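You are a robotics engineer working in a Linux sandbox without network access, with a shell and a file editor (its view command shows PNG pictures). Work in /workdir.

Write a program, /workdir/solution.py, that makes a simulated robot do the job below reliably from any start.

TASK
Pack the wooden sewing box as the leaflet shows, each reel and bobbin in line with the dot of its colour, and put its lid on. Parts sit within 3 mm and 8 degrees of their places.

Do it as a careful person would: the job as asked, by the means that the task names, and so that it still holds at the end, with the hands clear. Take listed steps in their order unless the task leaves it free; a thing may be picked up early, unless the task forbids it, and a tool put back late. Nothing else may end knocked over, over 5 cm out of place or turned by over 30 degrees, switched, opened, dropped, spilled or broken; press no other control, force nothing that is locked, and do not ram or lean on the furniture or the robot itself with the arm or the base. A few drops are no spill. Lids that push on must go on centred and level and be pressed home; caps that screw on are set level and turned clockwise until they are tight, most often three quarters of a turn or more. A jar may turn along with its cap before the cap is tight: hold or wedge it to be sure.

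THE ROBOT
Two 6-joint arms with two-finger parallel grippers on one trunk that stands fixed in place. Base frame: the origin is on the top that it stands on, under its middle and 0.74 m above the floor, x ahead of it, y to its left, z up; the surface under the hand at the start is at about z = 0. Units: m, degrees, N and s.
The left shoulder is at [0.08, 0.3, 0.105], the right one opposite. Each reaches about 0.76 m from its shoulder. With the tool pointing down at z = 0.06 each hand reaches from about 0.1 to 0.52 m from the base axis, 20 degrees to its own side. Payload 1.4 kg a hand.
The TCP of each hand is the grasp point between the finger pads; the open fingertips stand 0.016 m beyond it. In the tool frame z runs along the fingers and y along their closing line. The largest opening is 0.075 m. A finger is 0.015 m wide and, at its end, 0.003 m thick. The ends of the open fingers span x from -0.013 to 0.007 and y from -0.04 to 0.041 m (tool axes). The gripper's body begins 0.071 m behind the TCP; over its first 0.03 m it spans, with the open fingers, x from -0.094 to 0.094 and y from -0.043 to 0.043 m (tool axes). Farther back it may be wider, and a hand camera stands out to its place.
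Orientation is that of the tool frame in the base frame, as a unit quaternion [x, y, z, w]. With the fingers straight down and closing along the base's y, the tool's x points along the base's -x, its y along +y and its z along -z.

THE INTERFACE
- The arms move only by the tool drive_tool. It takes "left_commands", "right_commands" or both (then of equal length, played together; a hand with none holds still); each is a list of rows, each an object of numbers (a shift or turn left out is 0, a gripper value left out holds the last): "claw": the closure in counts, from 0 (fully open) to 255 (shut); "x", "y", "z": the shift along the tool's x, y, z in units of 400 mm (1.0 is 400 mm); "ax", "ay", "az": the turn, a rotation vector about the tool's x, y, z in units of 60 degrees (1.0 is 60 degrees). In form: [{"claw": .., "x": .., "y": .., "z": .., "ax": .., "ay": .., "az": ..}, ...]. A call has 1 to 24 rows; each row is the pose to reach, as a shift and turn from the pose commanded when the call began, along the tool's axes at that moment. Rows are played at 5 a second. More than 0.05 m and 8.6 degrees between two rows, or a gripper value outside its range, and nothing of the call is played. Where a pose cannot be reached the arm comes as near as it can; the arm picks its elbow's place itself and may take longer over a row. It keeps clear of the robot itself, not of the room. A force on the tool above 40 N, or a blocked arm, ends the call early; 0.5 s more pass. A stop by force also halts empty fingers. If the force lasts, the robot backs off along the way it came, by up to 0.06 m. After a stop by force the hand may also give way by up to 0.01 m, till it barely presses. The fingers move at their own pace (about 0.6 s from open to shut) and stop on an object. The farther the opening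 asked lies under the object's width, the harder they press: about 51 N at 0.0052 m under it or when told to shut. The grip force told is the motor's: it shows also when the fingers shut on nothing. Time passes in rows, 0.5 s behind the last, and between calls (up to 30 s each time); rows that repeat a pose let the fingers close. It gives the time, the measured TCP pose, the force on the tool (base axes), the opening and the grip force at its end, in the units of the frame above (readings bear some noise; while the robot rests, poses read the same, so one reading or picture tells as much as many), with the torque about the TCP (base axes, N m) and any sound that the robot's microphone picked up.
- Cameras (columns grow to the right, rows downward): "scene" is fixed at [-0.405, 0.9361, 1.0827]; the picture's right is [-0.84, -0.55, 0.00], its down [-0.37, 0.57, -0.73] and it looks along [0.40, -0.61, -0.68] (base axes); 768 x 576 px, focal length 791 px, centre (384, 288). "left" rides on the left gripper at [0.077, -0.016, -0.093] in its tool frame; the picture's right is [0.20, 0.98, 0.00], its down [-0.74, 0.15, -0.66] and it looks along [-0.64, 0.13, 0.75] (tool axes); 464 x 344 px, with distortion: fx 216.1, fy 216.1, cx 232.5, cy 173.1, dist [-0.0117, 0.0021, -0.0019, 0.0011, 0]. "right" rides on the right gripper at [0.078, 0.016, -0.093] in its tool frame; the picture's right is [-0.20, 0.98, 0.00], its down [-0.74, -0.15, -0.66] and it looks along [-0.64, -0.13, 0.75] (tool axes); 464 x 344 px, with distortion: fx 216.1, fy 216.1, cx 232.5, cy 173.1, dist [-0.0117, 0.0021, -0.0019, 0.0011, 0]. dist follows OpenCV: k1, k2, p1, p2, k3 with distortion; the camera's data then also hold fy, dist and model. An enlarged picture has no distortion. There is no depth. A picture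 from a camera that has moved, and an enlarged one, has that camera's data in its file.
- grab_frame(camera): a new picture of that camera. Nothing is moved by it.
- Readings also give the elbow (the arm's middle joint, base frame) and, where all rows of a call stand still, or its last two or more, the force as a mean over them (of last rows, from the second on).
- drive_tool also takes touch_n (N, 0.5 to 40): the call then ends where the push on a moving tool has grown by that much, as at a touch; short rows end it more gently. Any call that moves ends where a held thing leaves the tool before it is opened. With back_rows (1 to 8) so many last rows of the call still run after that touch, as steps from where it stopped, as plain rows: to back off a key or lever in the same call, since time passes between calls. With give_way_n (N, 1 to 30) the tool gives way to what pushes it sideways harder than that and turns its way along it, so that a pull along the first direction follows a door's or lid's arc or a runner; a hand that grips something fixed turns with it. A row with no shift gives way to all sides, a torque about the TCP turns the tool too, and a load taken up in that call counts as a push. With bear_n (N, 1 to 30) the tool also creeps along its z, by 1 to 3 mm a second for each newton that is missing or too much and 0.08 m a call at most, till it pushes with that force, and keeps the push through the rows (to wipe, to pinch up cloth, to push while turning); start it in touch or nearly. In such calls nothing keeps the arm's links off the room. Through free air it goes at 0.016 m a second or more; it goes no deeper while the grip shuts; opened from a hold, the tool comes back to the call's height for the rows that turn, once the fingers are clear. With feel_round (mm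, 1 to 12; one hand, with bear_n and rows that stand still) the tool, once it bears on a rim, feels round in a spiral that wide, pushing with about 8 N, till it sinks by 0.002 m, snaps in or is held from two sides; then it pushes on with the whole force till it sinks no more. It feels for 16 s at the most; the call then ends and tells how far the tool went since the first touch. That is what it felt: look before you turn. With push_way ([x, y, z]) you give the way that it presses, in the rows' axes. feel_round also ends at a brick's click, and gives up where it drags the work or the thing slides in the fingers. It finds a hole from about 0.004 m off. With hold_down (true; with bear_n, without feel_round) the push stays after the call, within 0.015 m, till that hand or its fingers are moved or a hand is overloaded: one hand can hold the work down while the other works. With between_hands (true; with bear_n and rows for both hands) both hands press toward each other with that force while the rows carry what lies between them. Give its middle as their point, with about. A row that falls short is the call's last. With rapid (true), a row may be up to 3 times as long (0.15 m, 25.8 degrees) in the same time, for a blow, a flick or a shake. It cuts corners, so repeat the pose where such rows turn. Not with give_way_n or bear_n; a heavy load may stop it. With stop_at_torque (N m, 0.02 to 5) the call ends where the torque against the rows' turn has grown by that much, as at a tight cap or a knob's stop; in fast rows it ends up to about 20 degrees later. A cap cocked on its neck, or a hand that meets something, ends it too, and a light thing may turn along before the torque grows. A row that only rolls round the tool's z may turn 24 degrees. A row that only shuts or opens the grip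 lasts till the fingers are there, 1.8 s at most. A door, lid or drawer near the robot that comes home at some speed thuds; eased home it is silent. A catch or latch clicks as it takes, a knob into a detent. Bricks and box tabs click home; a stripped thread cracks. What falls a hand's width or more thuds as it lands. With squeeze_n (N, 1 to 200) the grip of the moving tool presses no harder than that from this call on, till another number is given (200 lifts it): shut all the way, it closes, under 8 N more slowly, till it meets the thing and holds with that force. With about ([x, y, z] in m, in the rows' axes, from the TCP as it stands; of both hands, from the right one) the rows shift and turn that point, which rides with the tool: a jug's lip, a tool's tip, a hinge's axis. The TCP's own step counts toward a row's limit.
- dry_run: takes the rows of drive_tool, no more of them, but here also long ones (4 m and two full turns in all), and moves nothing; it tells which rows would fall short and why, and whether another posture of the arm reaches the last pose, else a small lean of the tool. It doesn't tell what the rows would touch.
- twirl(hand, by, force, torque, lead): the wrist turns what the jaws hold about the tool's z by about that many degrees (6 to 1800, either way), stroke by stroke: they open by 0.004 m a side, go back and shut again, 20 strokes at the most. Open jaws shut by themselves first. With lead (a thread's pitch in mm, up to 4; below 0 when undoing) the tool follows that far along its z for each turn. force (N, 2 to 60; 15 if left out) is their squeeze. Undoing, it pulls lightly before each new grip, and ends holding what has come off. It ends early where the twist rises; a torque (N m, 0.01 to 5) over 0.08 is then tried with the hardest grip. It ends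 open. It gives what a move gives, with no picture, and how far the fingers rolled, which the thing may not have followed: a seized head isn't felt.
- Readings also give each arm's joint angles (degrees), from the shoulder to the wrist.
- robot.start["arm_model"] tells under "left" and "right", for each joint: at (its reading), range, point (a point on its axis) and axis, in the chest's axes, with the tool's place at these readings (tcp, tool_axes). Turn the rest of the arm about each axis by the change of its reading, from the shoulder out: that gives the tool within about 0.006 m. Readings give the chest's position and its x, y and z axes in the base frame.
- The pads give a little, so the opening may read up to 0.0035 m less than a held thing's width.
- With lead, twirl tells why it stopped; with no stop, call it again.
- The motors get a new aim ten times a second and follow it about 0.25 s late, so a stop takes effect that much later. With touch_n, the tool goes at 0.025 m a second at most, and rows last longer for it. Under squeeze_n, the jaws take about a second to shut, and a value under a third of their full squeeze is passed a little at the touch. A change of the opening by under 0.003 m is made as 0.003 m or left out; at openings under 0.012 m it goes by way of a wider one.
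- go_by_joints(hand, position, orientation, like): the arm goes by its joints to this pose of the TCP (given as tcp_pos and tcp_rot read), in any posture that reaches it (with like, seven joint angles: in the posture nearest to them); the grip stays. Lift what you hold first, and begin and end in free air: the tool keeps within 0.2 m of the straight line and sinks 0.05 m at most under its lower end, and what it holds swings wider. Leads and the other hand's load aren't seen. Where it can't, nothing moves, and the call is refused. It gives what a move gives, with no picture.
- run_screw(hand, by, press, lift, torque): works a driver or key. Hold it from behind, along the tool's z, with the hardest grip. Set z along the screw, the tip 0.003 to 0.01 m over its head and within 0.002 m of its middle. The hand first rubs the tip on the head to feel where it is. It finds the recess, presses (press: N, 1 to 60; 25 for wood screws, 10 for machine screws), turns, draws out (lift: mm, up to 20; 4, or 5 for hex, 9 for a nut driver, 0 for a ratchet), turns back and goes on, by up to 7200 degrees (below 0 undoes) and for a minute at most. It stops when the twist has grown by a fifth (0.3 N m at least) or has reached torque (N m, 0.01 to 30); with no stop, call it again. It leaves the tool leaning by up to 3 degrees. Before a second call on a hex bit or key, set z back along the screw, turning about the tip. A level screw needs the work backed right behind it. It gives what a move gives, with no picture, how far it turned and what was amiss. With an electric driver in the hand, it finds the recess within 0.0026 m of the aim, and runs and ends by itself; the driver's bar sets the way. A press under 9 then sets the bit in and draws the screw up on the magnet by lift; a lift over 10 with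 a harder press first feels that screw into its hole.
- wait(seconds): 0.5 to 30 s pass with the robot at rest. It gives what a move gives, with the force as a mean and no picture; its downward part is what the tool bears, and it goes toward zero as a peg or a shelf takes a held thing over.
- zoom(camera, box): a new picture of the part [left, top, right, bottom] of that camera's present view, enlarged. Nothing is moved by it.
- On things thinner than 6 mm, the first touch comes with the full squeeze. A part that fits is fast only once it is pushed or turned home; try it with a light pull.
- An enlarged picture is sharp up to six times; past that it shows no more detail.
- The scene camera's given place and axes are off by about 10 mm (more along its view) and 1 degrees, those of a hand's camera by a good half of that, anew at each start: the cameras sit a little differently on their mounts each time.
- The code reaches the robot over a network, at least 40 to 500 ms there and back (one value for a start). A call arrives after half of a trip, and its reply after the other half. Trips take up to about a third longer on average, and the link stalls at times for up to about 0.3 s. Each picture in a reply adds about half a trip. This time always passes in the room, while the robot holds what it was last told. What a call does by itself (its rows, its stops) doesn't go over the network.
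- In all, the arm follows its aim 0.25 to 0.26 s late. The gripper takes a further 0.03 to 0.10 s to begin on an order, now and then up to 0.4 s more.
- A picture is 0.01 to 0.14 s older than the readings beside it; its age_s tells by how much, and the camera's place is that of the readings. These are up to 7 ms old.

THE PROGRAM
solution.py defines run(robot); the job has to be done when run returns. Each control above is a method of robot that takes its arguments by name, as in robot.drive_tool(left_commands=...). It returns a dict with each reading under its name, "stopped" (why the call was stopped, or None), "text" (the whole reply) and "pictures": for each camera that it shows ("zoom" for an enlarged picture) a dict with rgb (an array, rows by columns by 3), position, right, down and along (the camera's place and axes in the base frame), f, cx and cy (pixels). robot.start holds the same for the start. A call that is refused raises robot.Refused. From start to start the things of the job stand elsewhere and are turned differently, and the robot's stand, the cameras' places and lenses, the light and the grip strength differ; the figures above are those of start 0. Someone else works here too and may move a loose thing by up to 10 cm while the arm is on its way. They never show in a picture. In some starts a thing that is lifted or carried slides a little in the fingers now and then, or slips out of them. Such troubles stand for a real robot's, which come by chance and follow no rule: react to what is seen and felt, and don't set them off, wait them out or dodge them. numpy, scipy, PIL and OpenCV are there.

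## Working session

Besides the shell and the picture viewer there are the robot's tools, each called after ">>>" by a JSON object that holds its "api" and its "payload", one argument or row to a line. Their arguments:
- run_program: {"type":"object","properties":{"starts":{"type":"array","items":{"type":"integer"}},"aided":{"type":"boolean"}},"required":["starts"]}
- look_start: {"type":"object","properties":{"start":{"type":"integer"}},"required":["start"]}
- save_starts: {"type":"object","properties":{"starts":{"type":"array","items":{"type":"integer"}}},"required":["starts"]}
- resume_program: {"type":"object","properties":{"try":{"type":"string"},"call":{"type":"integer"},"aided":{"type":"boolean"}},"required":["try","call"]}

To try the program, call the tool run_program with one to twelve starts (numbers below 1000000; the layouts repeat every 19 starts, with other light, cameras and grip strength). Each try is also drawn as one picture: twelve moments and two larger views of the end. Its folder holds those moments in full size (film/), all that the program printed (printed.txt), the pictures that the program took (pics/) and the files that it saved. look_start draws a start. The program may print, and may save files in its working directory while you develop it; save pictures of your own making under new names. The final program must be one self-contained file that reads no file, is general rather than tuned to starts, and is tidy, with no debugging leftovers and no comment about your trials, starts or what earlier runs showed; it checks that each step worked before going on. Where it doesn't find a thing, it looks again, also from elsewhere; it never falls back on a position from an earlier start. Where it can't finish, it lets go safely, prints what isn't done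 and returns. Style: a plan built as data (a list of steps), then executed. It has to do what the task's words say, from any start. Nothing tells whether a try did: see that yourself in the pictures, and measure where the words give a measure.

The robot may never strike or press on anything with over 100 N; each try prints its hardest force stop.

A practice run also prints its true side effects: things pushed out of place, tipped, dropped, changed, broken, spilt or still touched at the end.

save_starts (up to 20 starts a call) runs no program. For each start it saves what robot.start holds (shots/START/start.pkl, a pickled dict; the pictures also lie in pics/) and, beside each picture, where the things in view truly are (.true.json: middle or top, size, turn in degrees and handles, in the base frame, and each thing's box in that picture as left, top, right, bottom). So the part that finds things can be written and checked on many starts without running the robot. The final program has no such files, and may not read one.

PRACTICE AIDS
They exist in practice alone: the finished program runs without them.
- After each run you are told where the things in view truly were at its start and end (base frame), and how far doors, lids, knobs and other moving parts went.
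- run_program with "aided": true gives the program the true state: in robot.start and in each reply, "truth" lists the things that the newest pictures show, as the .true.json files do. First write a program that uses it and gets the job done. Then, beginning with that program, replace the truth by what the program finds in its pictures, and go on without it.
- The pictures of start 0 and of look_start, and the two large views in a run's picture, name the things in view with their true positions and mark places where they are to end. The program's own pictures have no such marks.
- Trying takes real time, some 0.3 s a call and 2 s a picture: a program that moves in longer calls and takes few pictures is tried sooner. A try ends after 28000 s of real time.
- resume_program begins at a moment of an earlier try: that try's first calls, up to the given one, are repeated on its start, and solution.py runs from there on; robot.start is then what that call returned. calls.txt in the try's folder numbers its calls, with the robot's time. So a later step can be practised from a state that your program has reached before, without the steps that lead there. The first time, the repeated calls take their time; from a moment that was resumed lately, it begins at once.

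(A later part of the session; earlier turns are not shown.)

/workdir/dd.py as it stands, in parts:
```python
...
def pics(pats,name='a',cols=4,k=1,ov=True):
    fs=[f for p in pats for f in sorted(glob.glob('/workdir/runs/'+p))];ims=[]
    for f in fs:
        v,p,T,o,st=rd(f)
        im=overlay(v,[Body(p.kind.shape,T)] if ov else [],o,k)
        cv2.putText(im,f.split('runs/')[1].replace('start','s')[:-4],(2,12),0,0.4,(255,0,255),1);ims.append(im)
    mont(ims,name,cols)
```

>>> {"api": "run_program", "payload": {
  "starts": [2017,2020,2027,2029,2015,2016,2019],
  "aided": true
}}

```text
start 2017: the program ran to its end; ended at 2230 s after 1241 calls; force stops 0; side effects: none; picture: runs/036_start2017/film.png
truly, at the start (base frame, m): wooden sewing box middle [0.392, 0.233, 0.034], turned -89.0 degrees; cotton reel middle [0.522, -0.092, 0.022], turned 2.0 degrees; plastic bobbin middle [0.3, -0.195, 0.006], turned 71.0 degrees; cotton reel middle [0.349, -0.156, 0.028], turned -169.0 degrees; plastic bobbin middle [0.323, 0.024, 0.012], turned 91.0 degrees; cotton reel middle [0.435, 0.028, 0.028], turned -90.0 degrees; plastic bobbin middle [0.081, -0.132, 0.006], turned -105.0 degrees; cotton reel middle [0.435, -0.034, 0.028], turned -90.0 degrees; plastic bobbin middle [0.187, 0.032, 0.006], turned -115.0 degrees; cotton reel middle [0.39, -0.094, 0.028], turned 174.0 degrees; plastic bobbin middle [0.338, -0.044, 0.012], turned -122.0 degrees; pink tape measure middle [0.124, -0.021, 0.009], turned -153.0 degrees; green pincushion middle [0.315, -0.096, 0.026], turned -90.0 degrees; brass thimble middle [0.418, 0.066, 0.011], turned -17.0 degrees; purple needle tube middle [0.451, -0.096, 0.032], turned 14.0 degrees; blue marking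 chalk middle [0.375, 0.028, 0.026], turned -90.0 degrees
truly, at the end (base frame, m): wooden sewing box middle [0.397, 0.232, 0.034], turned -87.0 degrees; sewing box lid middle [0.396, 0.232, 0.08], turned -87.0 degrees; parts board middle [0.318, 0.557, 0.005], turned -95.0 degrees; parts board middle [0.366, -0.065, 0.01], turned -90.0 degrees
put the bobbins on their pins: the red bobbin is not seen where it was
put the bobbins on their pins: the left arm fell short
slide the divider in: the left arm cannot reach
slide the divider in: the divider is caught on the rim
slide the divider in: the left arm cannot reach
slide the divider in: the box is not seen where it was
put the lid on: the left hand does not come free
The sewing box is packed and its lid is on.

start 2020: the program ran to its end; ended at 1240 s after 807 calls; force stops 0; side effects: none; picture: runs/036_start2020/film.png
truly, at the start (base frame, m): wooden sewing box middle [0.372, 0.144, 0.034], turned -92.0 degrees; cotton reel middle [0.388, -0.281, 0.028], turned 161.0 degrees; plastic bobbin middle [0.21, -0.223, 0.006], turned -96.0 degrees; cotton reel middle [0.446, -0.133, 0.028], turned -21.0 degrees; plastic bobbin middle [0.414, -0.185, 0.012], turned 174.0 degrees; cotton reel middle [0.423, -0.054, 0.028], turned 127.0 degrees; plastic bobbin middle [0.14, -0.226, 0.006], turned 128.0 degrees; cotton reel middle [0.324, -0.303, 0.025], turned -8.0 degrees; plastic bobbin middle [0.258, -0.094, 0.012], turned -130.0 degrees; cotton reel middle [0.479, -0.318, 0.015], turned 179.0 degrees; plastic bobbin middle [0.315, -0.258, 0.012], turned -90.0 degrees; pink tape measure middle [0.146, -0.041, 0.009], turned -12.0 degrees; green pincushion middle [0.355, -0.201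, 0.026], turned -62.0 degrees; brass thimble middle [0.329, -0.055, 0.017], turned 92.0 degrees; purple needle tube middle [0.347, -0.132, 0.032], turned -172.0 degrees; blue marking chalk middle [0.375, -0.072, 0.026], turned -90.0 degrees
truly, at the end (base frame, m): wooden sewing box middle [0.368, 0.144, 0.034], turned -91.0 degrees; sewing box lid middle [0.369, 0.143, 0.08], turned -91.0 degrees; parts board middle [0.323, 0.455, 0.005], turned -102.0 degrees; parts board middle [0.363, -0.165, 0.01], turned -90.0 degrees; yellow t-shirt middle [0.362, 0.741, 0.032], its own corners (two of the hem, then the upper outer ends) [[0.441, 0.745, 0.001], [0.369, 0.737, 0.001], [0.313, 0.839, 0.001], [0.417, 0.664, 0.001]], the middle of its top edge [0.278, 0.764, 0.005], 20% lying open
The sewing box is packed and its lid is on.

start 2027: the program ran to its end; ended at 1505 s after 938 calls; force stops 0; side effects: none; picture: runs/036_start2027/film.png
truly, at the start (base frame, m): wooden sewing box middle [0.31, 0.132, 0.034], turned -90.0 degrees; cotton reel middle [0.385, -0.196, 0.028], turned -90.0 degrees; cotton reel middle [0.325, -0.258, 0.028], turned -90.0 degrees; plastic bobbin middle [0.303, -0.145, 0.012], turned -149.0 degrees; cotton reel middle [0.372, -0.046, 0.028], turned -157.0 degrees; plastic bobbin middle [0.118, -0.094, 0.006], turned -106.0 degrees; cotton reel middle [0.352, -0.138, 0.028], turned -100.0 degrees; plastic bobbin middle [0.14, -0.047, 0.006], turned -159.0 degrees; cotton reel middle [0.373, -0.325, 0.015], turned 1.0 degrees; plastic bobbin middle [0.287, -0.289, 0.01], turned 73.0 degrees; pink tape measure middle [0.24, -0.075, 0.015], turned -90.0 degrees; green pincushion middle [0.265,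 -0.196, 0.026], turned -90.0 degrees; brass thimble middle [0.438, -0.298, 0.011], turned 132.0 degrees; purple needle tube middle [0.278, -0.249, 0.032], turned 9.0 degrees; blue marking chalk middle [0.325, -0.072, 0.026], turned -90.0 degrees; wooden divider middle [0.437, -0.165, 0.031], turned 0.0 degrees
truly, at the end (base frame, m): wooden sewing box middle [0.309, 0.132, 0.034], turned -90.0 degrees; sewing box lid middle [0.309, 0.131, 0.08], turned 90.0 degrees; parts board middle [0.305, 0.44, 0.005], turned -87.0 degrees; parts board middle [0.314, -0.165, 0.01], turned -90.0 degrees; yellow t-shirt middle [0.312, 0.741, 0.032], its own corners (two of the hem, then the upper outer ends) [[0.391, 0.745, 0.001], [0.319, 0.737, 0.001], [0.263, 0.839, 0.001], [0.367, 0.664, 0.001]], the middle of its top edge [0.228, 0.764, 0.005], 20% lying open
put the bobbins on their pins: no grip fits the white bobbin
The sewing box is packed and its lid is on.

start 2029: the program ran to its end; ended at 920 s after 649 calls; force stops 0; side effects: none; picture: runs/036_start2029/film.png
truly, at the start (base frame, m): wooden sewing box middle [0.365, 0.245, 0.034], turned -90.0 degrees; cotton reel middle [0.445, -0.028, 0.028], turned 149.0 degrees; plastic bobbin middle [0.071, -0.157, 0.006], turned -88.0 degrees; cotton reel middle [0.375, -0.158, 0.028], turned -90.0 degrees; plastic bobbin middle [0.315, -0.034, 0.012], turned -90.0 degrees; cotton reel middle [0.435, 0.028, 0.028], turned -90.0 degrees; plastic bobbin middle [0.127, -0.138, 0.006], turned -80.0 degrees; cotton reel middle [0.482, -0.201, 0.025], turned -171.0 degrees; plastic bobbin middle [0.121, -0.061, 0.006], turned -43.0 degrees; cotton reel middle [0.426, -0.141, 0.028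], turned 29.0 degrees; plastic bobbin middle [0.315, -0.158, 0.012], turned -90.0 degrees; pink tape measure middle [0.154, 0.062, 0.009], turned 152.0 degrees; green pincushion middle [0.347, -0.091, 0.026], turned 109.0 degrees; brass thimble middle [0.428, -0.085, 0.017], turned 178.0 degrees; purple needle tube middle [0.303, 0.067, 0.026], turned 132.0 degrees; blue marking chalk middle [0.375, 0.028, 0.026], turned -90.0 degrees
truly, at the end (base frame, m): wooden sewing box middle [0.367, 0.244, 0.034], turned -89.0 degrees; sewing box lid middle [0.366, 0.244, 0.08], turned -89.0 degrees; parts board middle [0.326, 0.558, 0.005], turned -107.0 degrees; parts board middle [0.366, -0.064, 0.01], turned -90.0 degrees
put the reels on their pegs: the white reel is not seen where it was
The sewing box is packed and its lid is on.

start 2015: the program ran to its end; ended at 1133 s after 729 calls; force stops 0; side effects: none; picture: runs/036_start2015/film.png
truly, at the start (base frame, m): wooden sewing box middle [0.314, 0.195, 0.034], turned -166.0 degrees; cotton reel middle [0.435, -0.096, 0.028], turned -90.0 degrees; plastic bobbin middle [0.246, -0.169, 0.012], turned 125.0 degrees; cotton reel middle [0.388, -0.109, 0.028], turned 11.0 degrees; plastic bobbin middle [0.424, 0.009, 0.012], turned 125.0 degrees; cotton reel middle [0.487, -0.224, 0.015], turned -180.0 degrees; plastic bobbin middle [0.189, -0.157, 0.006], turned 98.0 degrees; cotton reel middle [0.435, -0.034, 0.028], turned -90.0 degrees; plastic bobbin middle [0.151, 0.01, 0.006], turned -131.0 degrees; cotton reel middle [0.435, -0.158, 0.028], turned -90.0 degrees; plastic bobbin middle [0.315, -0.158, 0.012], turned -90.0 degrees; pink tape measure middle [0.283,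 0.005, 0.015], turned -4.0 degrees; green pincushion middle [0.329, -0.111, 0.026], turned 77.0 degrees; brass thimble middle [0.396, -0.066, 0.017], turned 108.0 degrees; purple needle tube middle [0.379, -0.218, 0.008], turned -1.0 degrees; blue marking chalk middle [0.375, 0.028, 0.026], turned -90.0 degrees
truly, at the end (base frame, m): wooden sewing box middle [0.313, 0.195, 0.034], turned -165.0 degrees; sewing box lid middle [0.313, 0.195, 0.08], turned -165.0 degrees; parts board middle [0.344, 0.57, 0.005], turned -85.0 degrees; parts board middle [0.365, -0.065, 0.01], turned -90.0 degrees
The sewing box is packed and its lid is on.

start 2016: the program ran to its end; ended at 1159 s after 698 calls; force stops 0; side effects: none; picture: runs/036_start2016/film.png
truly, at the start (base frame, m): wooden sewing box middle [0.369, 0.227, 0.034], turned 92.0 degrees; cotton reel middle [0.435, -0.096, 0.028], turned -90.0 degrees; plastic bobbin middle [0.281, -0.19, 0.01], turned 84.0 degrees; cotton reel middle [0.375, -0.158, 0.028], turned -90.0 degrees; plastic bobbin middle [0.413, 0.023, 0.012], turned 104.0 degrees; cotton reel middle [0.307, 0.007, 0.028], turned -77.0 degrees; plastic bobbin middle [0.194, 0.064, 0.006], turned 98.0 degrees; cotton reel middle [0.435, -0.034, 0.028], turned -90.0 degrees; plastic bobbin middle [0.245, 0.042, 0.012], turned -120.0 degrees; cotton reel middle [0.371, -0.077, 0.028], turned 51.0 degrees; plastic bobbin middle [0.315, -0.158, 0.012], turned -90.0 degrees; pink tape measure middle [0.141, 0.049, 0.009], turned -94.0 degrees; green pincushion middle [0.315, -0.096, 0.026], turned -90.0 degrees; brass thimble middle [0.46, -0.2, 0.011], turned 24.0 degrees; purple needle tube middle [0.436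, -0.16, 0.032], turned -32.0 degrees; blue marking chalk middle [0.375, 0.028, 0.026], turned -90.0 degrees
truly, at the end (base frame, m): wooden sewing box middle [0.381, 0.228, 0.034], turned 92.0 degrees; sewing box lid middle [0.381, 0.228, 0.08], turned 92.0 degrees; parts board middle [0.329, 0.549, 0.005], turned -97.0 degrees; parts board middle [0.367, -0.064, 0.01], turned -90.0 degrees
The sewing box is packed and its lid is on.

start 2019: the program ran to its end; ended at 1178 s after 734 calls; force stops 0; side effects: none; picture: runs/036_start2019/film.png
truly, at the start (base frame, m): wooden sewing box middle [0.32, 0.138, 0.034], turned -90.0 degrees; cotton reel middle [0.436, -0.179, 0.028], turned -93.0 degrees; plastic bobbin middle [0.211, -0.222, 0.006], turned -73.0 degrees; cotton reel middle [0.375, -0.258, 0.028], turned -90.0 degrees; plastic bobbin middle [0.339, -0.123, 0.012], turned -90.0 degrees; cotton reel middle [0.44, -0.007, 0.015], turned -3.0 degrees; plastic bobbin middle [0.096, -0.171, 0.006], turned -87.0 degrees; cotton reel middle [0.373, -0.206, 0.028], turned -90.0 degrees; plastic bobbin middle [0.3, -0.098, 0.012], turned 85.0 degrees; cotton reel middle [0.435, -0.258, 0.028], turned -90.0 degrees; plastic bobbin middle [0.319, -0.293, 0.009], turned -74.0 degrees; pink tape measure middle [0.09, -0.044, 0.009], turned 8.0 degrees; green pincushion middle [0.315, -0.196, 0.026], turned -90.0 degrees; brass thimble middle [0.348, -0.074, 0.017], turned 174.0 degrees; purple needle tube middle [0.435, -0.219, 0.032], turned -31.0 degrees; blue marking chalk middle [0.375, -0.072, 0.026], turned -90.0 degrees
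truly, at the end (base frame, m): wooden sewing box middle [0.319, 0.138, 0.034], turned -89.0 degrees; sewing box lid middle [0.32, 0.138, 0.08], turned -89.0 degrees; parts board middle [0.334, 0.445, 0.005], turned -78.0 degrees; parts board middle [0.364, -0.165, 0.01], turned -90.0 degrees; yellow t-shirt middle [0.362, 0.741, 0.032], its own corners (two of the hem, then the upper outer ends) [[0.441, 0.745, 0.001], [0.369, 0.737, 0.001], [0.313, 0.839, 0.001], [0.417, 0.664, 0.001]], the middle of its top edge [0.278, 0.764, 0.005], 20% lying open
put the reels on their pegs: the white reel is not seen where it was
put the bobbins on their pins: the left arm fell short
The sewing box is packed and its lid is on.
```

```bash
cd /workdir && cat sm.py | head -40; python sm.py 036_start2017 2>&1 | cut -c1-220
```

```text
"""sm.py run...: one line per part"""
import sys,re
for run in sys.argv[1:]:
    print(run);cur=None;rows=[]
    for l in open(f'/workdir/runs/{run}/dev.txt'):
        m=re.match(r'([a-z][a-z ]+) (\d+) (\d+) (\d+)$',l)
        if m: cur=dict(n=m[1],call=m[2],t=int(m[3]),s='');rows.append(cur);continue
        if not cur: continue
        if 'BLOCKED' in l: cur['s']+='b'
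        elif 'SLID' in l: cur['s']+='S'
        elif l.startswith('TROUBLE'): cur['s']+='['+' '.join(l.split()[2:-1])[:28]+']'
        elif l.startswith('  stop'): cur['s']+='>relay'
        elif 'found' in l: cur['s']+='H'
        elif 'no way' in l: cur['s']+='w'
        elif 'TEXT' in l: cur['s']+='T'
        elif l.startswith('END'): print('  ',l.strip()[-40:])
    print('  '+'; '.join(f"{r['n'].replace(' bobbin','B').replace(' reel','R')}@{r['call']} "+re.sub(r'b{4,}',lambda m:f'b{len(m[0])}',r['s']) for r in rows))
036_start2017
   END [] 1241 2230.1 3490
  redR@49 ; yellowR@83 ; blueR@115 ; blackR@145 ; whiteR@176 >relay; whiteR@200 ; blueB@235 ; blackB@267 b; yellowB@304 ; redB@334 ww[red bobbin is not seen where]; whiteB@350 >relay; whiteB@374 S; redB@409 H[left arm fe
```

```bash
cd /workdir && grep -v DRY runs/036_start2017/dev.txt | awk '/^divider/{f=1} f' | cut -c1-190 | grep -v "  rub " | head -150
```

```text
divider 614 1076 1064
    0.28/0.19 0.68/0.89 seen 0.90 study [11.7 -3.2  4.4] tilt 1.3 
  take right cost 8.2 room 58.0 above 2.7
    -0.20/0.54 0.67/0.93 seen 1.00 study [-10.9   2.   -2.1] tilt 1.9 
  take right cost 5.3 room 69.5 above -2.1
    0.52/0.93 0.51/0.93 seen 1.00 study [-0.9  0.5 -1. ] tilt 0.6 
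  take right cost 5.3 room 71.0 above -1.0
  down [-0.9  0.5 -0.4] [-0.  -0.1  0.   0.1  0.1  0.1]
  grip 4.2 5.0 [0.4 0.7 0.8]
    0.47/0.85 0.42/0.83 seen 0.82 load [-0.1 -0.3  1.8] [-0.3 -0.6  0.5] 
  put cost 4.5 room 49.1 False [190.  80.   0.]
    0.68/0.87 0.70/0.98 seen 0.85 load SLID [ 2.7 -0.4  3.6] [ 0.1 -4.6 -0.5] 
  stop 6.15093863124079
divider 652 1155 1127
    0.77/0.83 0.74/0.83 seen 0.92 study [ 0.3 -0.1 -0.4] tilt 0.2 
  take left cost 0.3 room 68.2 above -0.4
  down [ 0.6 -1.   0.3] [ 0.1 -0.3 -0.  -0.1 -0.3  0.2]
  grip 4.2 5.0 [0.9 1.8 2.4]
    0.69/0.82 0.70/0.99 seen 0.79 load SLID [0.1 0.5 3. ] [ 0.2 -2.6 -0.1] 
  put cost 0.1 room 11.7 True [390.8 171.6   8.6]
    box 0.81    0.62/1.00 0.62/0.97 seen 0.77 load [ 0.1 -0.2 -0.2] [0.  0.7 0. ] 
    box 0.82    0.64/1.00 0.64/0.99 seen 0.77 load [ 0.1 -0.2 -0.2] [-0.   0.6 -0. ] 
  hover [0. 0. 0.] [ 2.7 -3.1 -0.5] 11.8
  hover [0. 0. 0.] [ 3.  -3.5 -0.1] 11.4
  hover [0. 0. 0.] [ 2.9 -3.5 -0.1] 10.5
  in 41.1 lag 6.0 [ 0.7 -1.7 -0.4] 48.7 [-1.5 -1.3  6.2]
  in 41.1 lag 5.4 [ 2.   0.7 -0.6] 47.8 [-3.8  1.   5.5]
    box 0.85    0.60/1.00 0.58/1.00 seen 0.79 load [-0.1 -0.2  0.4] [-0.2 -1.3 -0.3] 
  BLOCKED [ 2.  -0.1 -0.3] rest -6.0 felt [ 2.   0.7 -0.6] -1.7
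  hover [0. 0. 0.] [-0.1  3.2  0. ] 5.1
  hover [0. 0. 0.] [0.1 2.4 0.3] 5.0
  hover [0. 0. 0.] [-0.1  2.   0.3] 4.6
  in 41.1 lag 4.0 [-2.1  2.   0.2] 45.3 [-1.4  0.4  6.1]
  in 38.7 lag 1.1 [-2.2  3.   0.1] 40.0 [-1.   0.2  6.9]
  in 29.7 lag 2.9 [-3.3  3.4 -0. ] 32.7 [-0.9 -1.2  5.8]
  in 27.2 lag 5.1 [-3.3  3.3 -0. ] 32.4 [-1.3 -0.4  5.7]
  pressed 5 [0.1 0.1 3.6] [-1.   0.1 10.6]
  after 31.4
    box 0.83    0.52/0.86 0.49/0.96 seen 0.80 load [-0.1 -0.4  0.3] [-0.6 -0.9 -1.1] 
  BLOCKED [-3.6  2.7  0.9] rest 13.5 felt [-2.9  3.1 -0. ] 14.7
  hover [0. 0. 0.] [-5.7  2.6  0.1] -6.2
  hover [0. 0. 0.] [-3.5  1.5  0.1] -1.9
  hover [0. 0. 0.] [-1.5  0.4  0.3] 0.3
  in 41.1 lag -1.6 [ 0.1  0.8 -0.2] 39.7 [-0.6  0.5 -0.2]
  in 32.1 lag 0.7 [-0.8  0.4 -0.1] 33.0 [ 1.3 -0.4  1.1]
  in 23.1 lag 6.5 [-0.9  0.8 -0.1] 29.6 [-0.2 -0.9  5.7]
  in 20.6 lag 7.9 [-1.3  0.5 -0.2] 28.6 [-0.3 -0.2  6.2]
  pressed 5 [0.2 0.5 4.3] [-1.1  0.4  9.3]
  after 27.6
  in 22.2 lag 3.9 [-1.7 -0.8 -0.2] 26.6 [1.  0.5 4.2]
  in 19.7 lag 4.8 [-1.7 -0.7 -0.2] 25.1 [-1.1 -0.4  6.4]
  pressed 5 [-0.4  0.3  4.1] [-2.3  0.2  9.2]
  after 24.5
    box 0.83    0.58/0.81 0.57/0.90 seen 0.76 load [-0.1 -0.5  0.3] [-0.7 -1.  -1.4] 
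  BLOCKED [-3.  -1.1  0.2] rest 20.7 felt [-1.8 -1.  -0.2] 21.6
  hover [0.  0.5 0. ] [-1.2  1.2 -0. ] -0.7
  hover [0.  0.5 0. ] [-0.7 -0.3 -0.2] 3.4
  in 41.1 lag -1.3 [ 0.5  1.3 -0.4] 39.9 [ 0.  -0.2  0.1]
  in 32.1 lag -1.6 [-0.5  1.9 -0.1] 31.2 [-0.2  0.5  0.6]
  in 23.1 lag 3.1 [-0.2  2.1 -0.1] 26.6 [-0.1 -0.3  0.5]
  in 20.6 lag 4.8 [-0.1  1.6  0. ] 25.6 [-0.1 -0.7  3.5]
  pressed 5 [0.5 0.9 4.7] [-0.6 -0.6  8.6]
  after 25.4
  in 20.1 lag 4.1 [-0.9 -0.9 -0. ] 24.3 [-3.3  1.2  1.8]
  in 17.6 lag 6.5 [-0.6 -0.8 -0. ] 24.2 [-1.3 -0.6  6.4]
  pressed 5 [-0.2  0.3  5.4] [-1.2 -1.3 10. ]
  after 24.7
    box 0.81    0.55/0.78 0.57/0.88 seen 0.76 load SLID [-2.8 -0.   2.7] [ -0.4 -19.8  -0.5] 
  BLOCKED [ 8.7 -1.3 -0.7] rest -3.2 felt [-1.  -1.4  0. ] 21.4
TROUBLE the left arm cannot reach 753
  landmark 0.86
divider 759 1346 1530
  put cost 4.4 room 67.3 False [130. 120.   0.]
    0.62/0.80 0.64/0.76 seen 0.65 load [-0.   0.1  0. ] [0.2 0.  0.3] 
  stop 2.265252282428756
divider 770 1367 1548
    0.69/0.86 0.69/0.83 seen 0.84 study [-0.4 -0.8 -0.6] tilt 0.4 
  take left cost 0.2 room 52.0 above -0.6
  down [ 1.  -0.4  0.1] [ 0.1 -0.4 -0.   0.  -0.1  0.1]
  grip 4.2 5.0 [ 0.6 -0.1  0.7]
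    0.65/0.73 0.68/0.94 seen 0.74 load SLID [0.1 0.6 3.5] [ 0.5 -2.6 -0.2] 
  put cost 0.1 room 12.8 True [392.7 171.6   8.6]
    box 0.79    0.62/0.97 0.57/0.95 seen 0.77 load [ 0.  -0.2 -0.3] [ 0.   0.5 -0. ] 
TROUBLE the divider is caught on the rim 793
  landmark 0.86
divider 798 1413 1592
  put cost 0.1 room 13.2 True [392.6 171.7   8.6]
    box 0.83    0.57/0.99 0.62/0.96 seen 0.77 load [ 0.1 -0.2 -0.3] [ 0.   0.7 -0. ] 
    box 0.83    0.59/0.99 0.62/1.00 seen 0.77 load [ 0.1 -0.2 -0.4] [ 0.   0.9 -0. ] 
  hover [0. 0. 0.] [ 2.3 -3.1 -0.5] 11.7
  hover [0. 0. 0.] [ 2.5 -3.5 -0.1] 11.3
  hover [0. 0. 0.] [ 2.5 -3.3  0. ] 10.2
  in 41.1 lag 6.0 [ 0.2 -2.2 -0.4] 48.3 [-1.9 -0.3  5.4]
  in 41.1 lag 5.8 [ 0.8 -2.5 -0.3] 47.9 [-3.2  0.2  5.7]
    box 0.85    0.52/0.99 0.54/0.99 seen 0.79 load [-0.1 -0.2  0.3] [-0.2 -1.3 -0.4] 
  BLOCKED [ 1.2 -3.2  0. ] rest -6.2 felt [ 0.8 -2.5 -0.3] -1.8
  hover [0. 0. 0.] [-2.3  2.6  0. ] 5.2
  hover [0. 0. 0.] [-2.3  2.3  0. ] 5.3
  hover [0. 0. 0.] [-0.4  1.3  0.1] 4.1
  in 41.1 lag 4.7 [-2.   2.4 -0. ] 46.1 [-2.1 -1.4  5.8]
  in 39.2 lag 2.5 [-1.7  2.1  0.1] 42.5 [ 0.2 -1.7  7.5]
  in 36.7 lag 3.5 [-1.9  2.   0.1] 40.9 [-1.6 -1.1  5.9]
  pressed 5 [-2.3  0.7 -7.9] [-1.4 -1.   5. ]
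  after 27.5
    box 0.82    0.50/0.72 0.49/0.81 seen 0.77 load [-0.2 -0.5  0.3] [-0.6 -1.  -1.3] 
  BLOCKED [-6.   1.8  1.2] rest 16.7 felt [-4.8  2.6  0.2] 18.6
  hover [0. 0. 0.] [-2.2  2.8  0.4] -3.6
  hover [0. 0. 0.] [-0.4  1.3  0.2] -3.2
  hover [0. 0. 0.] [-0.6  2.   0.4] 0.9
  in 41.1 lag -3.0 [-0.9  1.1 -0.4] 39.0 [0.5 0.2 0.5]
  in 32.1 lag -3.2 [-1.1  0.8 -0.4] 29.6 [ 1.2 -0.5  0. ]
  in 23.1 lag 3.5 [-0.8  0.7 -0.3] 26.9 [ 0.4 -0.2  5.1]
  in 20.6 lag 4.9 [-0.7  0.6 -0.3] 25.5 [-0.3 -1.1  5.6]
  pressed 5 [-0.1  0.4  3.3] [-1.   0.5 10.7]
  after 23.7
  in 18.0 lag 4.2 [-3.   0.1  0. ] 22.4 [-0.6  0.2  4.3]
  in 15.5 lag 6.3 [-2.8  0.3  0. ] 22.0 [ 0.9 -0.7  6. ]
  pressed 5 [-0.3 -0.1  5.8] [-1.2  0.8  9.4]
  after 23.1
    box 0.84    0.52/0.80 0.55/0.88 seen 0.76 load [-0.2 -0.5  0.3] [-0.6 -0.9 -1.5] 
  BLOCKED [-3.6  0.2  0.3] rest 22.4 felt [-3.5 -0.9 -0.2] 23.0
  hover [0. 0. 0.] [-1.   0.4 -0.1] -2.4
  in 38.7 lag -1.4 [ 0.2  2.  -0.3] 37.5 [-2.3 -0.1 -1.4]
  in 29.7 lag -2.1 [ 0.5  0.9 -0.3] 27.6 [-0.1  0.   1.4]
  in 20.7 lag 3.0 [-0.1  0.2 -0.4] 23.9 [-1.3  0.1  1.7]
  in 18.2 lag 5.3 [-0.2 -0.1 -0.4] 23.7 [-0.7 -0.2  4.2]
  pressed 5 [-0.1  0.1  5. ] [-0.8  0.6  9.5]
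  after 24.6
  in 18.5 lag 4.5 [-2.  -4.3 -0.6] 23.2 [-1.3  1.5  1. ]
  in 16.0 lag 6.2 [-1.6 -3.9 -0.7] 22.7 [0.5 0.4 6. ]
  pressed 5 [-0.6  0.   6. ] [ 0.3 -0.3 10.9]
  after 23.9
    box 0.85    0.54/0.63 0.58/0.81 seen 0.76 load SLID [-1.4 -0.1  3.5] [ -0.3 -15.5  -1.1] 
  BLOCKED [ 4.9 -2.5 -0.9] rest 5.1 felt [-2.1 -3.8 -0.8] 22.2
  hover [0. 0. 0.] [19.2 -9.9 -0.1] 1.0
  hover [0. 0. 0.] [19.8 -6.8  0.3] 4.9
  hover [0. 0. 0.] [17.5 -5.7 -0.1] -0.1
  in 41.0 lag 0.1 [11.2 -3.6 -0.3] 44.8 [-1.6  0.8  0.7]
  in 32.0 lag 8.0 [ 6.6 -2.  -0.3] 43.0 [ 4.6 -2.3  6.9]
  in 29.5 lag 9.7 [ 6.1 -1.5 -0.3] 42.2 [ 2.4 -0.3  5.7]
  pressed 5 [11.8 -2.9  3.3] [-6.9  1.6  8. ]
  after 46.0
  in 40.1 lag 1.1 [ 36.5 -12.   -0.6] 49.6 [-1.7  0.2  2.5]
  in 31.1 lag 8.8 [29.3 -9.1 -0.6] 46.9 [-3.8  1.1  5.6]
    box 0.82    0.64/0.91 0.64/0.83 seen 0.65 load [-0.3  0.1  0.4] [-0.  -1.1  0. ] 
  BLOCKED [31.2 -9.  -0.5] rest -3.1 felt [29.3 -9.1 -0.6] -0.8
TROUBLE the left arm cannot reach 900
  landmark 0.85
divider 906 1608 2067
  put cost 4.3 room 68.3 False [130. 120.   0.]
```

```bash
cd /workdir && grep -v DRY runs/036_start2017/dev.txt | awk '/^divider 906/{f=1} f' | cut -c1-190 | grep -v "  rub " | head -150; ls runs/036_start2017 | grep -E '^d0[6-9]' | tr '\n' ' '; cat dd.py
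```

```text
divider 906 1608 2067
  put cost 4.3 room 68.3 False [130. 120.   0.]
    0.62/0.80 0.62/0.79 seen 0.68 load [-0.6  0.2  1.2] [-0.   0.   0.3] 
  stop 2.875748642166255
divider 915 1627 2086
    0.69/0.83 0.72/0.86 seen 0.85 study [ 0.3  2.3 -1.1] tilt 1.0 
  take left cost 0.3 room 50.5 above -1.1
  down [ 0.1 -0.1 -3.7] [ 0.6  0.1 -1.1  1.2 -0.7  0.7]
  grip 4.2 5.0 [ 0.3 -0.5  1.2]
    0.78/1.00 0.77/0.99 seen 0.76 load [1.  0.7 3.4] [ 0.4 -0.6  0. ] 
  put cost 0.1 room 10.7 True [392.7 171.7   8.6]
    box 0.86    0.58/1.00 0.61/1.00 seen 0.76 load [-0.  -0.2 -0.4] [-0.1  0.4 -0.1] 
    box 0.83    0.60/1.00 0.65/0.99 seen 0.76 load [-0.  -0.2 -0.5] [-0.1  0.5 -0. ] 
  hover [0. 0. 0.] [-5.8  0.8  0.2] 8.5
  hover [0. 0. 0.] [-5.6 -0.1 -0. ] 7.1
  hover [0. 0. 0.] [-5.1  0.6  0.1] 6.7
  in 41.1 lag 7.5 [-3.8  0.9 -0. ] 49.1 [0.6 0.1 4.6]
  in 41.1 lag 7.6 [-3.   2.9 -0.2] 50.7 [-0.2  0.7  5.4]
    box 0.82    0.67/0.93 0.63/0.88 seen 0.82 load [-0.1 -0.1 -0.9] [0.2 2.1 0.2] 
  BLOCKED [-5.   2.5 -0.4] rest -5.0 felt [-3.   2.9 -0.2] -4.6
  hover [0. 0. 0.] [-3.3  3.9 -0.2] 5.2
  hover [0. 0. 0.] [-3.5  2.9  0. ] 4.8
  hover [0. 0. 0.] [-3.5  2.8 -0. ] 4.3
  in 41.1 lag 6.4 [-2.8  0.8 -0.2] 48.7 [1. 0. 6.]
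  in 41.1 lag 5.6 [-2.8  1.1 -0.2] 48.0 [-2.3  1.3  4. ]
    box 0.81    0.62/0.82 0.58/0.93 seen 0.82 load [-0.   0.2 -0.4] [0.5 1.5 0.5] 
  BLOCKED [-3.4  1.5 -0.2] rest -3.2 felt [-2.8  1.1 -0.2] -1.9
  hover [0. 0. 0.] [-0.7  1.  -0. ] 0.2
  hover [0. 0. 0.] [-1.8  2.5  0.2] -0.7
  hover [0. 0. 0.] [-2.1  1.3 -0. ] -1.1
  in 40.0 lag 3.3 [-0.8 -0.2  0.2] 43.9 [ 1.5 -0.7  3.4]
  in 37.5 lag 5.8 [-0.9 -0.5  0.2] 44.1 [0.9 0.  3.5]
  in 41.1 lag 2.0 [-1.2 -0.2  0.1] 44.1 [-0.9 -0.7  0.8]
  in 32.1 lag 7.1 [-0.5 -0.8  0.1] 41.0 [ 0.3 -0.6  4.8]
  in 29.6 lag 6.4 [-0.  -0.2  0.2] 37.8 [1.  0.4 4. ]
  pressed 5 [-0.6  0.6 -2.2] [1.4 0.  3.9]
  after 31.5
    box 0.80    0.56/0.42 0.74/0.73 seen 0.78 load SLID [-1.1 -0.1 -3.6] [-0.1 17.5 -0.1] 
  BLOCKED [-6.7 -0.   1.3] rest -9.8 felt [ 0.3 -0.4  0.2] 14.6
  hover [0. 0. 0.] [-6.3  0.5 -0.6] 9.7
  hover [0. 0. 0.] [-5.9  0.6 -0.4] 7.8
  hover [0. 0. 0.] [-5.3  1.1 -0.4] 6.7
  in 41.1 lag 5.2 [-1.8 -0.5 -0.3] 46.9 [-0.4  0.5  6.3]
  in 41.1 lag 3.6 [ 0.8 -1.9 -0.2] 45.9 [-1.   0.2  3.7]
    box 0.78    0.77/0.35 0.68/0.84 seen 0.84 load SLID [-2.  -0.1 -0.5] [0.1 8.  0.2] 
  BLOCKED [-2.4 -2.7 -0.4] rest -11.2 felt [ 0.8 -1.9 -0.2] 0.2
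  hover [0. 0. 0.] [ 2.1 -0.8 -0.1] 10.7
  hover [0. 0. 0.] [ 2.5 -0.9 -0.2] 9.1
  hover [0. 0. 0.] [ 2.4 -1.1  0.1] 9.3
  in 41.1 lag 6.9 [ 5.5 -2.2  0.1] 50.5 [-0.2  1.2  3.8]
  in 41.1 lag 3.1 [ 9.2 -3.1  0.4] 44.9 [-1.4 -0.1  2.1]
  in 38.6 lag 3.4 [ 9.6 -3.1  0.3] 42.8 [-0.3  0.   3.3]
  pressed 5 [-1.  -0.4 -5.4] [ 2.  -0.4  5.3]
  after 33.0
    box 0.73    0.78/0.24 0.83/0.60 seen 0.85 load SLID [ 7.6  0.1 -2.7] [-1.3 10.1  2.5] 
  BLOCKED [-3.1 -1.7 -0.5] rest 1.5 felt [10.3 -3.2  0.5] 13.1
  hover [0. 0. 0.] [-0.4  2.9  0.3] 0.9
  hover [0. 0. 0.] [-0.2  1.5  0.2] 0.4
  hover [0. 0. 0.] [-0.3  1.5  0.1] 0.2
  in 41.1 lag 3.0 [2.3 0.2 0.2] 44.6 [0.2 0.9 4. ]
  in 38.6 lag 3.7 [ 3.  -0.3  0.1] 43.5 [-0.2  1.   4.1]
  pressed 5 [-0.8 -0.2 -4.2] [0.6 0.7 4.7]
  after 33.8
  in 31.1 lag -0.1 [ 7.5 -2.5  0.6] 31.4 [-2.   0.4  3. ]
  in 22.1 lag 8.1 [ 7.4 -2.2  0.8] 30.8 [-6.8 -0.5 10.5]
  in 19.6 lag 10.3 [ 7.5 -2.1  0.7] 30.8 [-7.1  2.1 11.4]
  pressed 5 [-1.2  0.   4.7] [-4.5  0.  12.4]
  after 32.9
    box 0.77    0.73/0.32 0.79/0.72 seen 0.68 load SLID [-5.3  0.1 -1.5] [ 1.3 12.4 -0.1] 
  BLOCKED [ 4.1 -2.1 -0.8] rest -4.8 felt [ 8.  -2.5  0.7] 13.2
  hover [0. 0. 0.] [ 4.1 -3.3 -0.2] 11.5
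  hover [0. 0. 0.] [ 4.1 -3.6 -0.1] 10.8
  hover [0. 0. 0.] [ 4.1 -3.7 -0.1] 10.0
  in 41.1 lag 7.6 [ 9.4 -3.2  0.6] 52.2 [-0.5 -0.3  2.7]
  in 41.1 lag 10.3 [19.7 -1.3  2.6] 55.1 [-8.8  1.2  5.9]
    box 0.67    0.74/0.47 0.85/0.76 seen 0.95 load SLID [-0.4  0.8 -4.8] [-0.7  6.2 -1.3] 
  BLOCKED [10.7 -3.5  3.2] rest -13.5 felt [19.7 -1.3  2.6] -9.0
  hover [0. 0. 0.] [ 7.7 -5.7 -0.1] 19.8
  hover [0. 0. 0.] [ 8.4 -5.6  0. ] 20.7
  hover [0. 0. 0.] [ 8.3 -5.8 -0.1] 19.9
  in 41.1 lag 8.3 [10.8 -2.6  0.8] 53.2 [ 0.7 -0.1  4.8]
  in 41.1 lag 6.8 [15.2 -7.3  0.3] 50.2 [-8.7  0.2  4.8]
    box 0.00    box 0.00!TROUBLE the box is not seen where it was 1057
  landmark 0.78
divider 1063 1907 2880
  put cost 47.3 room 58.5 False [170.   0.   0.]
    0.94/0.83 0.94/0.92 seen 0.98 load [-0.1  0.2  0.2] [ 0.2  0.6 -0.1] 
  stop 3.003472630625153
divider 1073 1932 2904
    0.77/0.63 0.68/0.69 seen 0.93 study [ 2.1 -0.  -0.3] tilt 0.2 
  take left cost 0.4 room 99.5 above -0.3
  down [ 0.  -0.4 -2.7] [ 0.5  0.  -1.1  1.2 -0.8  0.4]
  grip 4.2 5.0 [0.4 0.3 1.2]
    0.61/0.78 0.62/0.78 seen 0.78 load [-0.5  0.1  0.2] [-0.5 -0.1 -0.4] 
  put cost 0.2 room 12.2 True [398.9 169.7   8.6]
    box 0.81    0.58/0.96 0.59/0.97 seen 0.79 load [-0.  -0.   0.5] [ 0.4 -0.7  0.1] 
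    box 0.82    0.55/0.99 0.56/1.00 seen 0.79 load [-0.   0.   0.4] [ 0.4 -0.7  0.1] 
  hover [0. 0. 0.] [-2.7  0.5  0. ] -0.6
  hover [0. 0. 0.] [-2.6  0.7 -0.1] -0.2
  hover [0. 0. 0.] [-2.9 -0.4  0. ] 0.8
  in 41.1 lag 3.6 [-2.6 -0.1 -0.1] 45.4 [ 1.4 -0.4  4.5]
  in 41.1 lag 2.5 [-2.8  1.1 -0.1] 45.2 [-1.6 -0.1  2.8]
  in 38.6 lag 5.0 [-2.8  0.7 -0.1] 45.0 [-1.9  1.5  2.9]
    box 0.83    0.59/0.99 0.61/1.00 seen 0.79 load [-0.   0.   0.4] [ 0.4 -0.6  0. ] 
  BLOCKED [-3.1  0.3  0. ] rest -0.1 felt [-2.8  0.7 -0.1] 1.1
  hover [ 0.  -0.5  0. ] [-3.1 -0.  -0. ] 0.4
  in 41.1 lag 4.0 [-2.5 -0.1  0.1] 45.6 [ 0.9 -1.5  4. ]
  in 40.6 lag 3.0 [-2.8  1.2  0. ] 45.3 [-1.7 -0.1  2.8]
  in 38.1 lag 5.0 [-2.9  1.3  0.1] 44.7 [-2.5  0.4  3.2]
    box 0.83    0.58/0.99 0.55/1.00 seen 0.79 load [-0.  -0.   0.4] [ 0.4 -0.6 -0. ] 
  BLOCKED [-2.9  0.6  0.2] rest 0.0 felt [-2.9  1.3  0.1] 1.4
  hover [ 0.  -0.5  0. ] [-3.6  1.8 -0. ] 1.5
  hover [ 0.  -0.5  0. ] [-3.6  1.6  0.1] -1.8
  hover [ 0.  -0.5  0. ] [-3.4  0.9  0.4] -0.2
  in 40.9 lag 4.3 [-2.6 -0.2  0.2] 45.4 [-1.1  0.5  4.5]
  in 40.5 lag 3.0 [-3.4  1.   0.2] 45.0 [-0.7  0.5  1.3]
  in 38.0 lag 5.3 [-3.1  1.1  0.2] 44.8 [-0.8  0.4  2.2]
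    box 0.84    0.58/0.99 0.58/0.99 seen 0.79 load [-0.   0.   0.4] [ 0.4 -0.6  0. ] 
  BLOCKED [-3.2  0.9  0.3] rest 0.3 felt [-3.1  1.1  0.2] 1.3
  hover [ 0.  -0.5  0. ] [-3.9  1.4 -0.2] 1.1
  hover [ 0.  -0.5  0. ] [-3.9  1.3 -0.1] 0.5
  hover [ 0.  -0.5  0. ] [-3.7  2.1 -0.3] 0.1
  in 41.1 lag 4.3 [-2.5  0.8 -0.1] 45.6 [ 0.4 -0.8  4.2]
  in 41.1 lag 4.6 [-3.9  3.2  0.3] 46.7 [-0.1 -0.4  1.3]
    box 0.82    0.57/0.99 0.57/0.99 seen 0.79 load [-0.   0.   0.4] [ 0.4 -0.5  0. ] 
  BLOCKED [-3.8  3.2  0.5] rest -1.6 felt [-3.9  3.2  0.3] -0.6
  hover [ 0.  -0.5  0. ] [-4.2  1.3 -0. ] 1.0
  hover [ 0.  -0.5  0. ] [-4.4  1.  -0. ] 0.9
  hover [ 0.  -0.5  0. ] [-4.4  1.  -0.1] 0.4
  in 41.1 lag 4.0 [-2.1 -0.3 -0.3] 45.2 [ 0.8 -1.1  4.6]
  in 38.6 lag 6.4 [-2.7  0.1 -0. ] 45.3 [-0.5  0.   4.7]
  in 32.7 lag -4.3 [-3.8  1.   0. ] 28.9 [-1.   0.3 -0.1]
  in 23.7 lag -3.8 [-3.7  0.7 -0.1] 20.1 [ 1.5 -1.1  0.5]
  in 14.7 lag -4.2 [-3.8  1.2 -0.1] 10.6 [ 1.2 -1.5 -0.9]
  in 5.7 lag -3.6 [-3.6  1.2 -0.1] 2.5 [-0.1 -0.3  0. ]
  in -2.0 lag 0.3 [-3.4  0.9 -0.1] -1.3 [ 1.6 -1.3  2.8]
    0.56/0.95 0.58/0.95 seen 0.95 seat divider [-0.2  0.3 -0.4] tilt 0.8 
    0.59/0.64 0.67/0.65 seen 1.00 seat white reel [-0.2 -0.2 -0.3] tilt 0.3 TRUE [ 1.8 -0.5 -0.6] t0
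    0.69/0.57 0.70/0.59 seen 0.95 seat black reel [0.6 0.6 0.8] tilt 0.3 TRUE [ 0.8 -0.6 -0.6] t0
    0.61/0.84 0.57/0.92 seen 1.00 seat red reel [0.  0.2 0.2] tilt 0.9 TRUE [ 0.9 -0.6 -0.6] t0
    0.64/0.80 0.62/0.90 seen 1.00 seat blue reel [0.1 0.4 0.1] tilt 0.9 TRUE [-0.1 -0.7 -0.6] t0
    0.89/0.67 0.77/0.93 seen 1.00 seat yellow reel [-0.8 -0.5  1.3] tilt 4.4 TRUE [-0.1 -0.7 -0.6] t0
    0.51/0.89 0.41/0.96 seen 0.98 seat white bobbin [0.  0.2 0.3] tilt 0.7 TRUE [0.7 0.1 0.1] t1
    0.53/0.97 0.54/0.97 seen 0.98 seat black bobbin [ 0.2  0.1 -0.1] tilt 0.0 TRUE [0.7 0.1 0.1] t1
    0.76/0.97 0.73/0.95 seen 0.99 seat red bobbin [-0.4  0.5 -0. ] tilt 0.4 TRUE [-0.3  1.   0.1] t0
    0.80/0.94 0.79/0.95 seen 0.98 seat blue bobbin [ 0.1  0.2 -0.1] tilt 0.1 TRUE [-0.2 -0.   0.1] t1
    0.63/0.93 0.62/0.93 seen 0.98 seat yellow bobbin [ 0.2  0.4 -0.1] tilt 0.1 TRUE [-0.2  0.9  0.1] t1
    0.81/0.77 0.81/0.74 seen 1.00 seat tape measure [-0.1  0.8 -0.1] tilt 0.7 TRUE [-0.2  0.2 -0.6] t0
    0.64/0.97 0.66/0.93 seen 0.53 seat pincushion [0.2 0.1 0.2] tilt 0.3 TRUE [-0.2  0.1 -0.9] t0
    0.87/0.79 0.86/0.79 seen 1.00 seat thimble [0.6 0.6 0. ] tilt 0.5 TRUE [-0.3  0.5 -0.6] t0
d0601_load_needle_tube.pkl d0604_load_needle_tube.pkl d0614_seat_needle_tube.pkl d0620_study_divider.pkl d0629_study_divider.pkl d0636_study_divider.pkl d0642_load_divider.pkl d0647_load_divider.pkl d0659_study_divider.pkl d0665_load_divider.pkl d0672_load_divider.pkl d0680_load_divider.pkl d0692_load_divider.pkl d0709_load_divider.pkl d0731_load_divider.pkl d0752_load_divider.pkl d0765_load_divider.pkl d0777_study_divider.pkl d0783_load_divider.pkl d0790_load_divider.pkl d0803_load_divider.pkl d0811_load_divider.pkl d0823_load_divider.pkl d0839_load_divider.pkl d0861_load_divider.pkl d0881_load_divider.pkl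 d0899_load_divider.pkl d0910_load_divider.pkl d0920_study_divider.pkl d0926_load_divider.pkl d0931_load_divider.pkl d0940_load_divider.pkl d0952_load_divider.pkl d0965_load_divider.pkl d0983_load_divider.pkl d0996_load_divider.pkl from dv import *
from world import make_parts
PARTS={p.name:p for p in make_parts()}
def rd(path):
    v,name,T,st=pickle.load(open(path,'rb'))
        d=v;v=View.__new__(View);v.__dict__.update(d);v.maps={};v.rgb=cv2.imdecode(d['rgb'],-1);v.hidden=cv2.imdecode(d['hidden'],-1)
    v.rgb=v.rgb.astype(np.float32)
    others=[TABLE,STAND,POSTS,Body(LEAFLET,st['leaflet']),Body(box_shape(st['threads']),st['box']),Body(BOARD,st['board'])]+[Body(PARTS[n].kind.shape,t) for n,t in st['parts'].items() if n!=name]
    if v.name in SIDE: others+=[Body(PALM,v.tool),*fingers(v.tool,v.opening)]
    return v,PARTS[name],T,others,st
def pics(pats,name='a',cols=4,k=1,ov=True):
    fs=[f for p in pats for f in sorted(glob.glob('/workdir/runs/'+p))];ims=[]
    for f in fs:
        v,p,T,o,st=rd(f)
        im=overlay(v,[Body(p.kind.shape,T)] if ov else [],o,k)
        cv2.putText(im,f.split('runs/')[1].replace('start','s')[:-4],(2,12),0,0.4,(255,0,255),1);ims.append(im)
    mont(ims,name,cols)
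```

```bash
cd /workdir && export OMP_NUM_THREADS=1 && python -c "
from dd import *
pics(['036_start2017/d%04d*'%n for n in (672,680,692,709,731,752,940,952,965)],cols=3)
"; grep -n "def box_shape" -A22 mod/shapes.py; grep -n "^DIVIDER\|^RIM\|^FLOOR" mod/shapes.py
```

```text
167:def box_shape(dots=()):
168-    blocks = [*frame(0, 0, 0, RIM, (130.2, 87.1), (138, 95), 'wall'), (-130.2, 130.2, -87.1, 87.1, 1, FLOOR, 'felt'),
169-              (-130.2, 56, -87.1, -36.2, FLOOR, SHELF, 'beech'), *frame(100, -62, FLOOR, 22, (20.7, 4.7), (23.9, 7.9), 'beech'),
170-              *((64 + 3.25 * s, 64 + 6.7 * s, 82.3 * t, 87.1 * t, FLOOR, 54.7, 'wall') for s, t in QUARTERS)]
171-    rounds = [(-34, -2, FLOOR, 14.25, 27.7, 27.7, 24.6, 'beech'), (100, 52, FLOOR, 16.2, 23.7, 23.7, 20.55, 'beech'),
172-              (100, -26, FLOOR, 24.2, 11.6, 11.6, 8.45, 'beech'), (100, 6, FLOOR, 26.6, 8.5, 8.5, 0, 'beech'),
173-              (100, 6, 26.6, 35.5, 5.7, 5.7, 0, 'beech'), (100, 6, 35.5, 38.6, 5.7, 2.8, 0, 'beech')]
174-    for x in COLUMNS:
175-        rounds += [(x, 50, FLOOR, 33, 3.3, 3.3, 0, 'beech'), (x, 50, 33, 34.7, 3.3, 1.9, 0, 'beech'),
176-                   (x, -56, SHELF, 40.3, 2.55, 2.55, 0, 'beech'), (x, -56, 40.3, 41.3, 2.55, 1.3, 0, 'beech')]
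177-    return Shape(blocks, rounds + [(x, DOT_ROW, SHELF, SHELF + 0.2, 4.4, 4.4, 0, dot) for x, dot in zip(COLUMNS, dots)])
178-
179-
180-TRAY = [(-139.9, 139.9, -119.8, 119.8, 0, 6, 'board'), *((135.4 * s, 139.9 * s, -119.8, 119.8, 6, 9.6, 'board') for s in (-1, 1))]
181-LID_BOARD = Shape(TRAY)
182-BOARD = Shape([*TRAY, *frame(9.9, 93.1, 6, 19.7, (4.7, 20.8), (8, 23.9), 'beech'),
183-               *((122 + 3.2 * s, 122 + 9 * s, 54.2 * t, 65.8 * t, 6, 19.5, 'beech') for s, t in QUARTERS)],
184-              [(9.9, 31.1, 6, 18, 11.9, 11.9, 8.8, 'beech'),
185-               *((x, y, 6, 11.5, 2.1, 2.1, 0, 'beech') for x, y in ((-110, 31), (-110, -31), (-110, -93), (-50, 31), (-50, -93)))])
186-LEAFLET = Shape([*((*strip, -210, 210, -2, 0, 'paper') for strip in itertools.pairwise([*range(0, 81, 9), *range(81, 298, 27)])),
187-                 (14, 81, -186, -86, 0, 0.2, 'ink')], pitch=4)
188-TABLE = Body(Shape([(-55, 800, -900, 1200, -30, 0, 'table')], pitch=100), np.eye(4))
189-STAND = Body(Shape([(24.6, 94.8, 200.7 * s, 400 * s, 0, 2, 'plate') for s in (-1, 1)], [(0, 0, 0, 44, 50, 50, 0, 'foot')]), np.eye(4))
162:FLOOR, SHELF, RIM = 8.6, 32.1, 68
231:DIVIDER = Shape([(-86.4, 86.4, -2.4, 2.4, 0, 50, 'beech')], pitch=1.5)
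```

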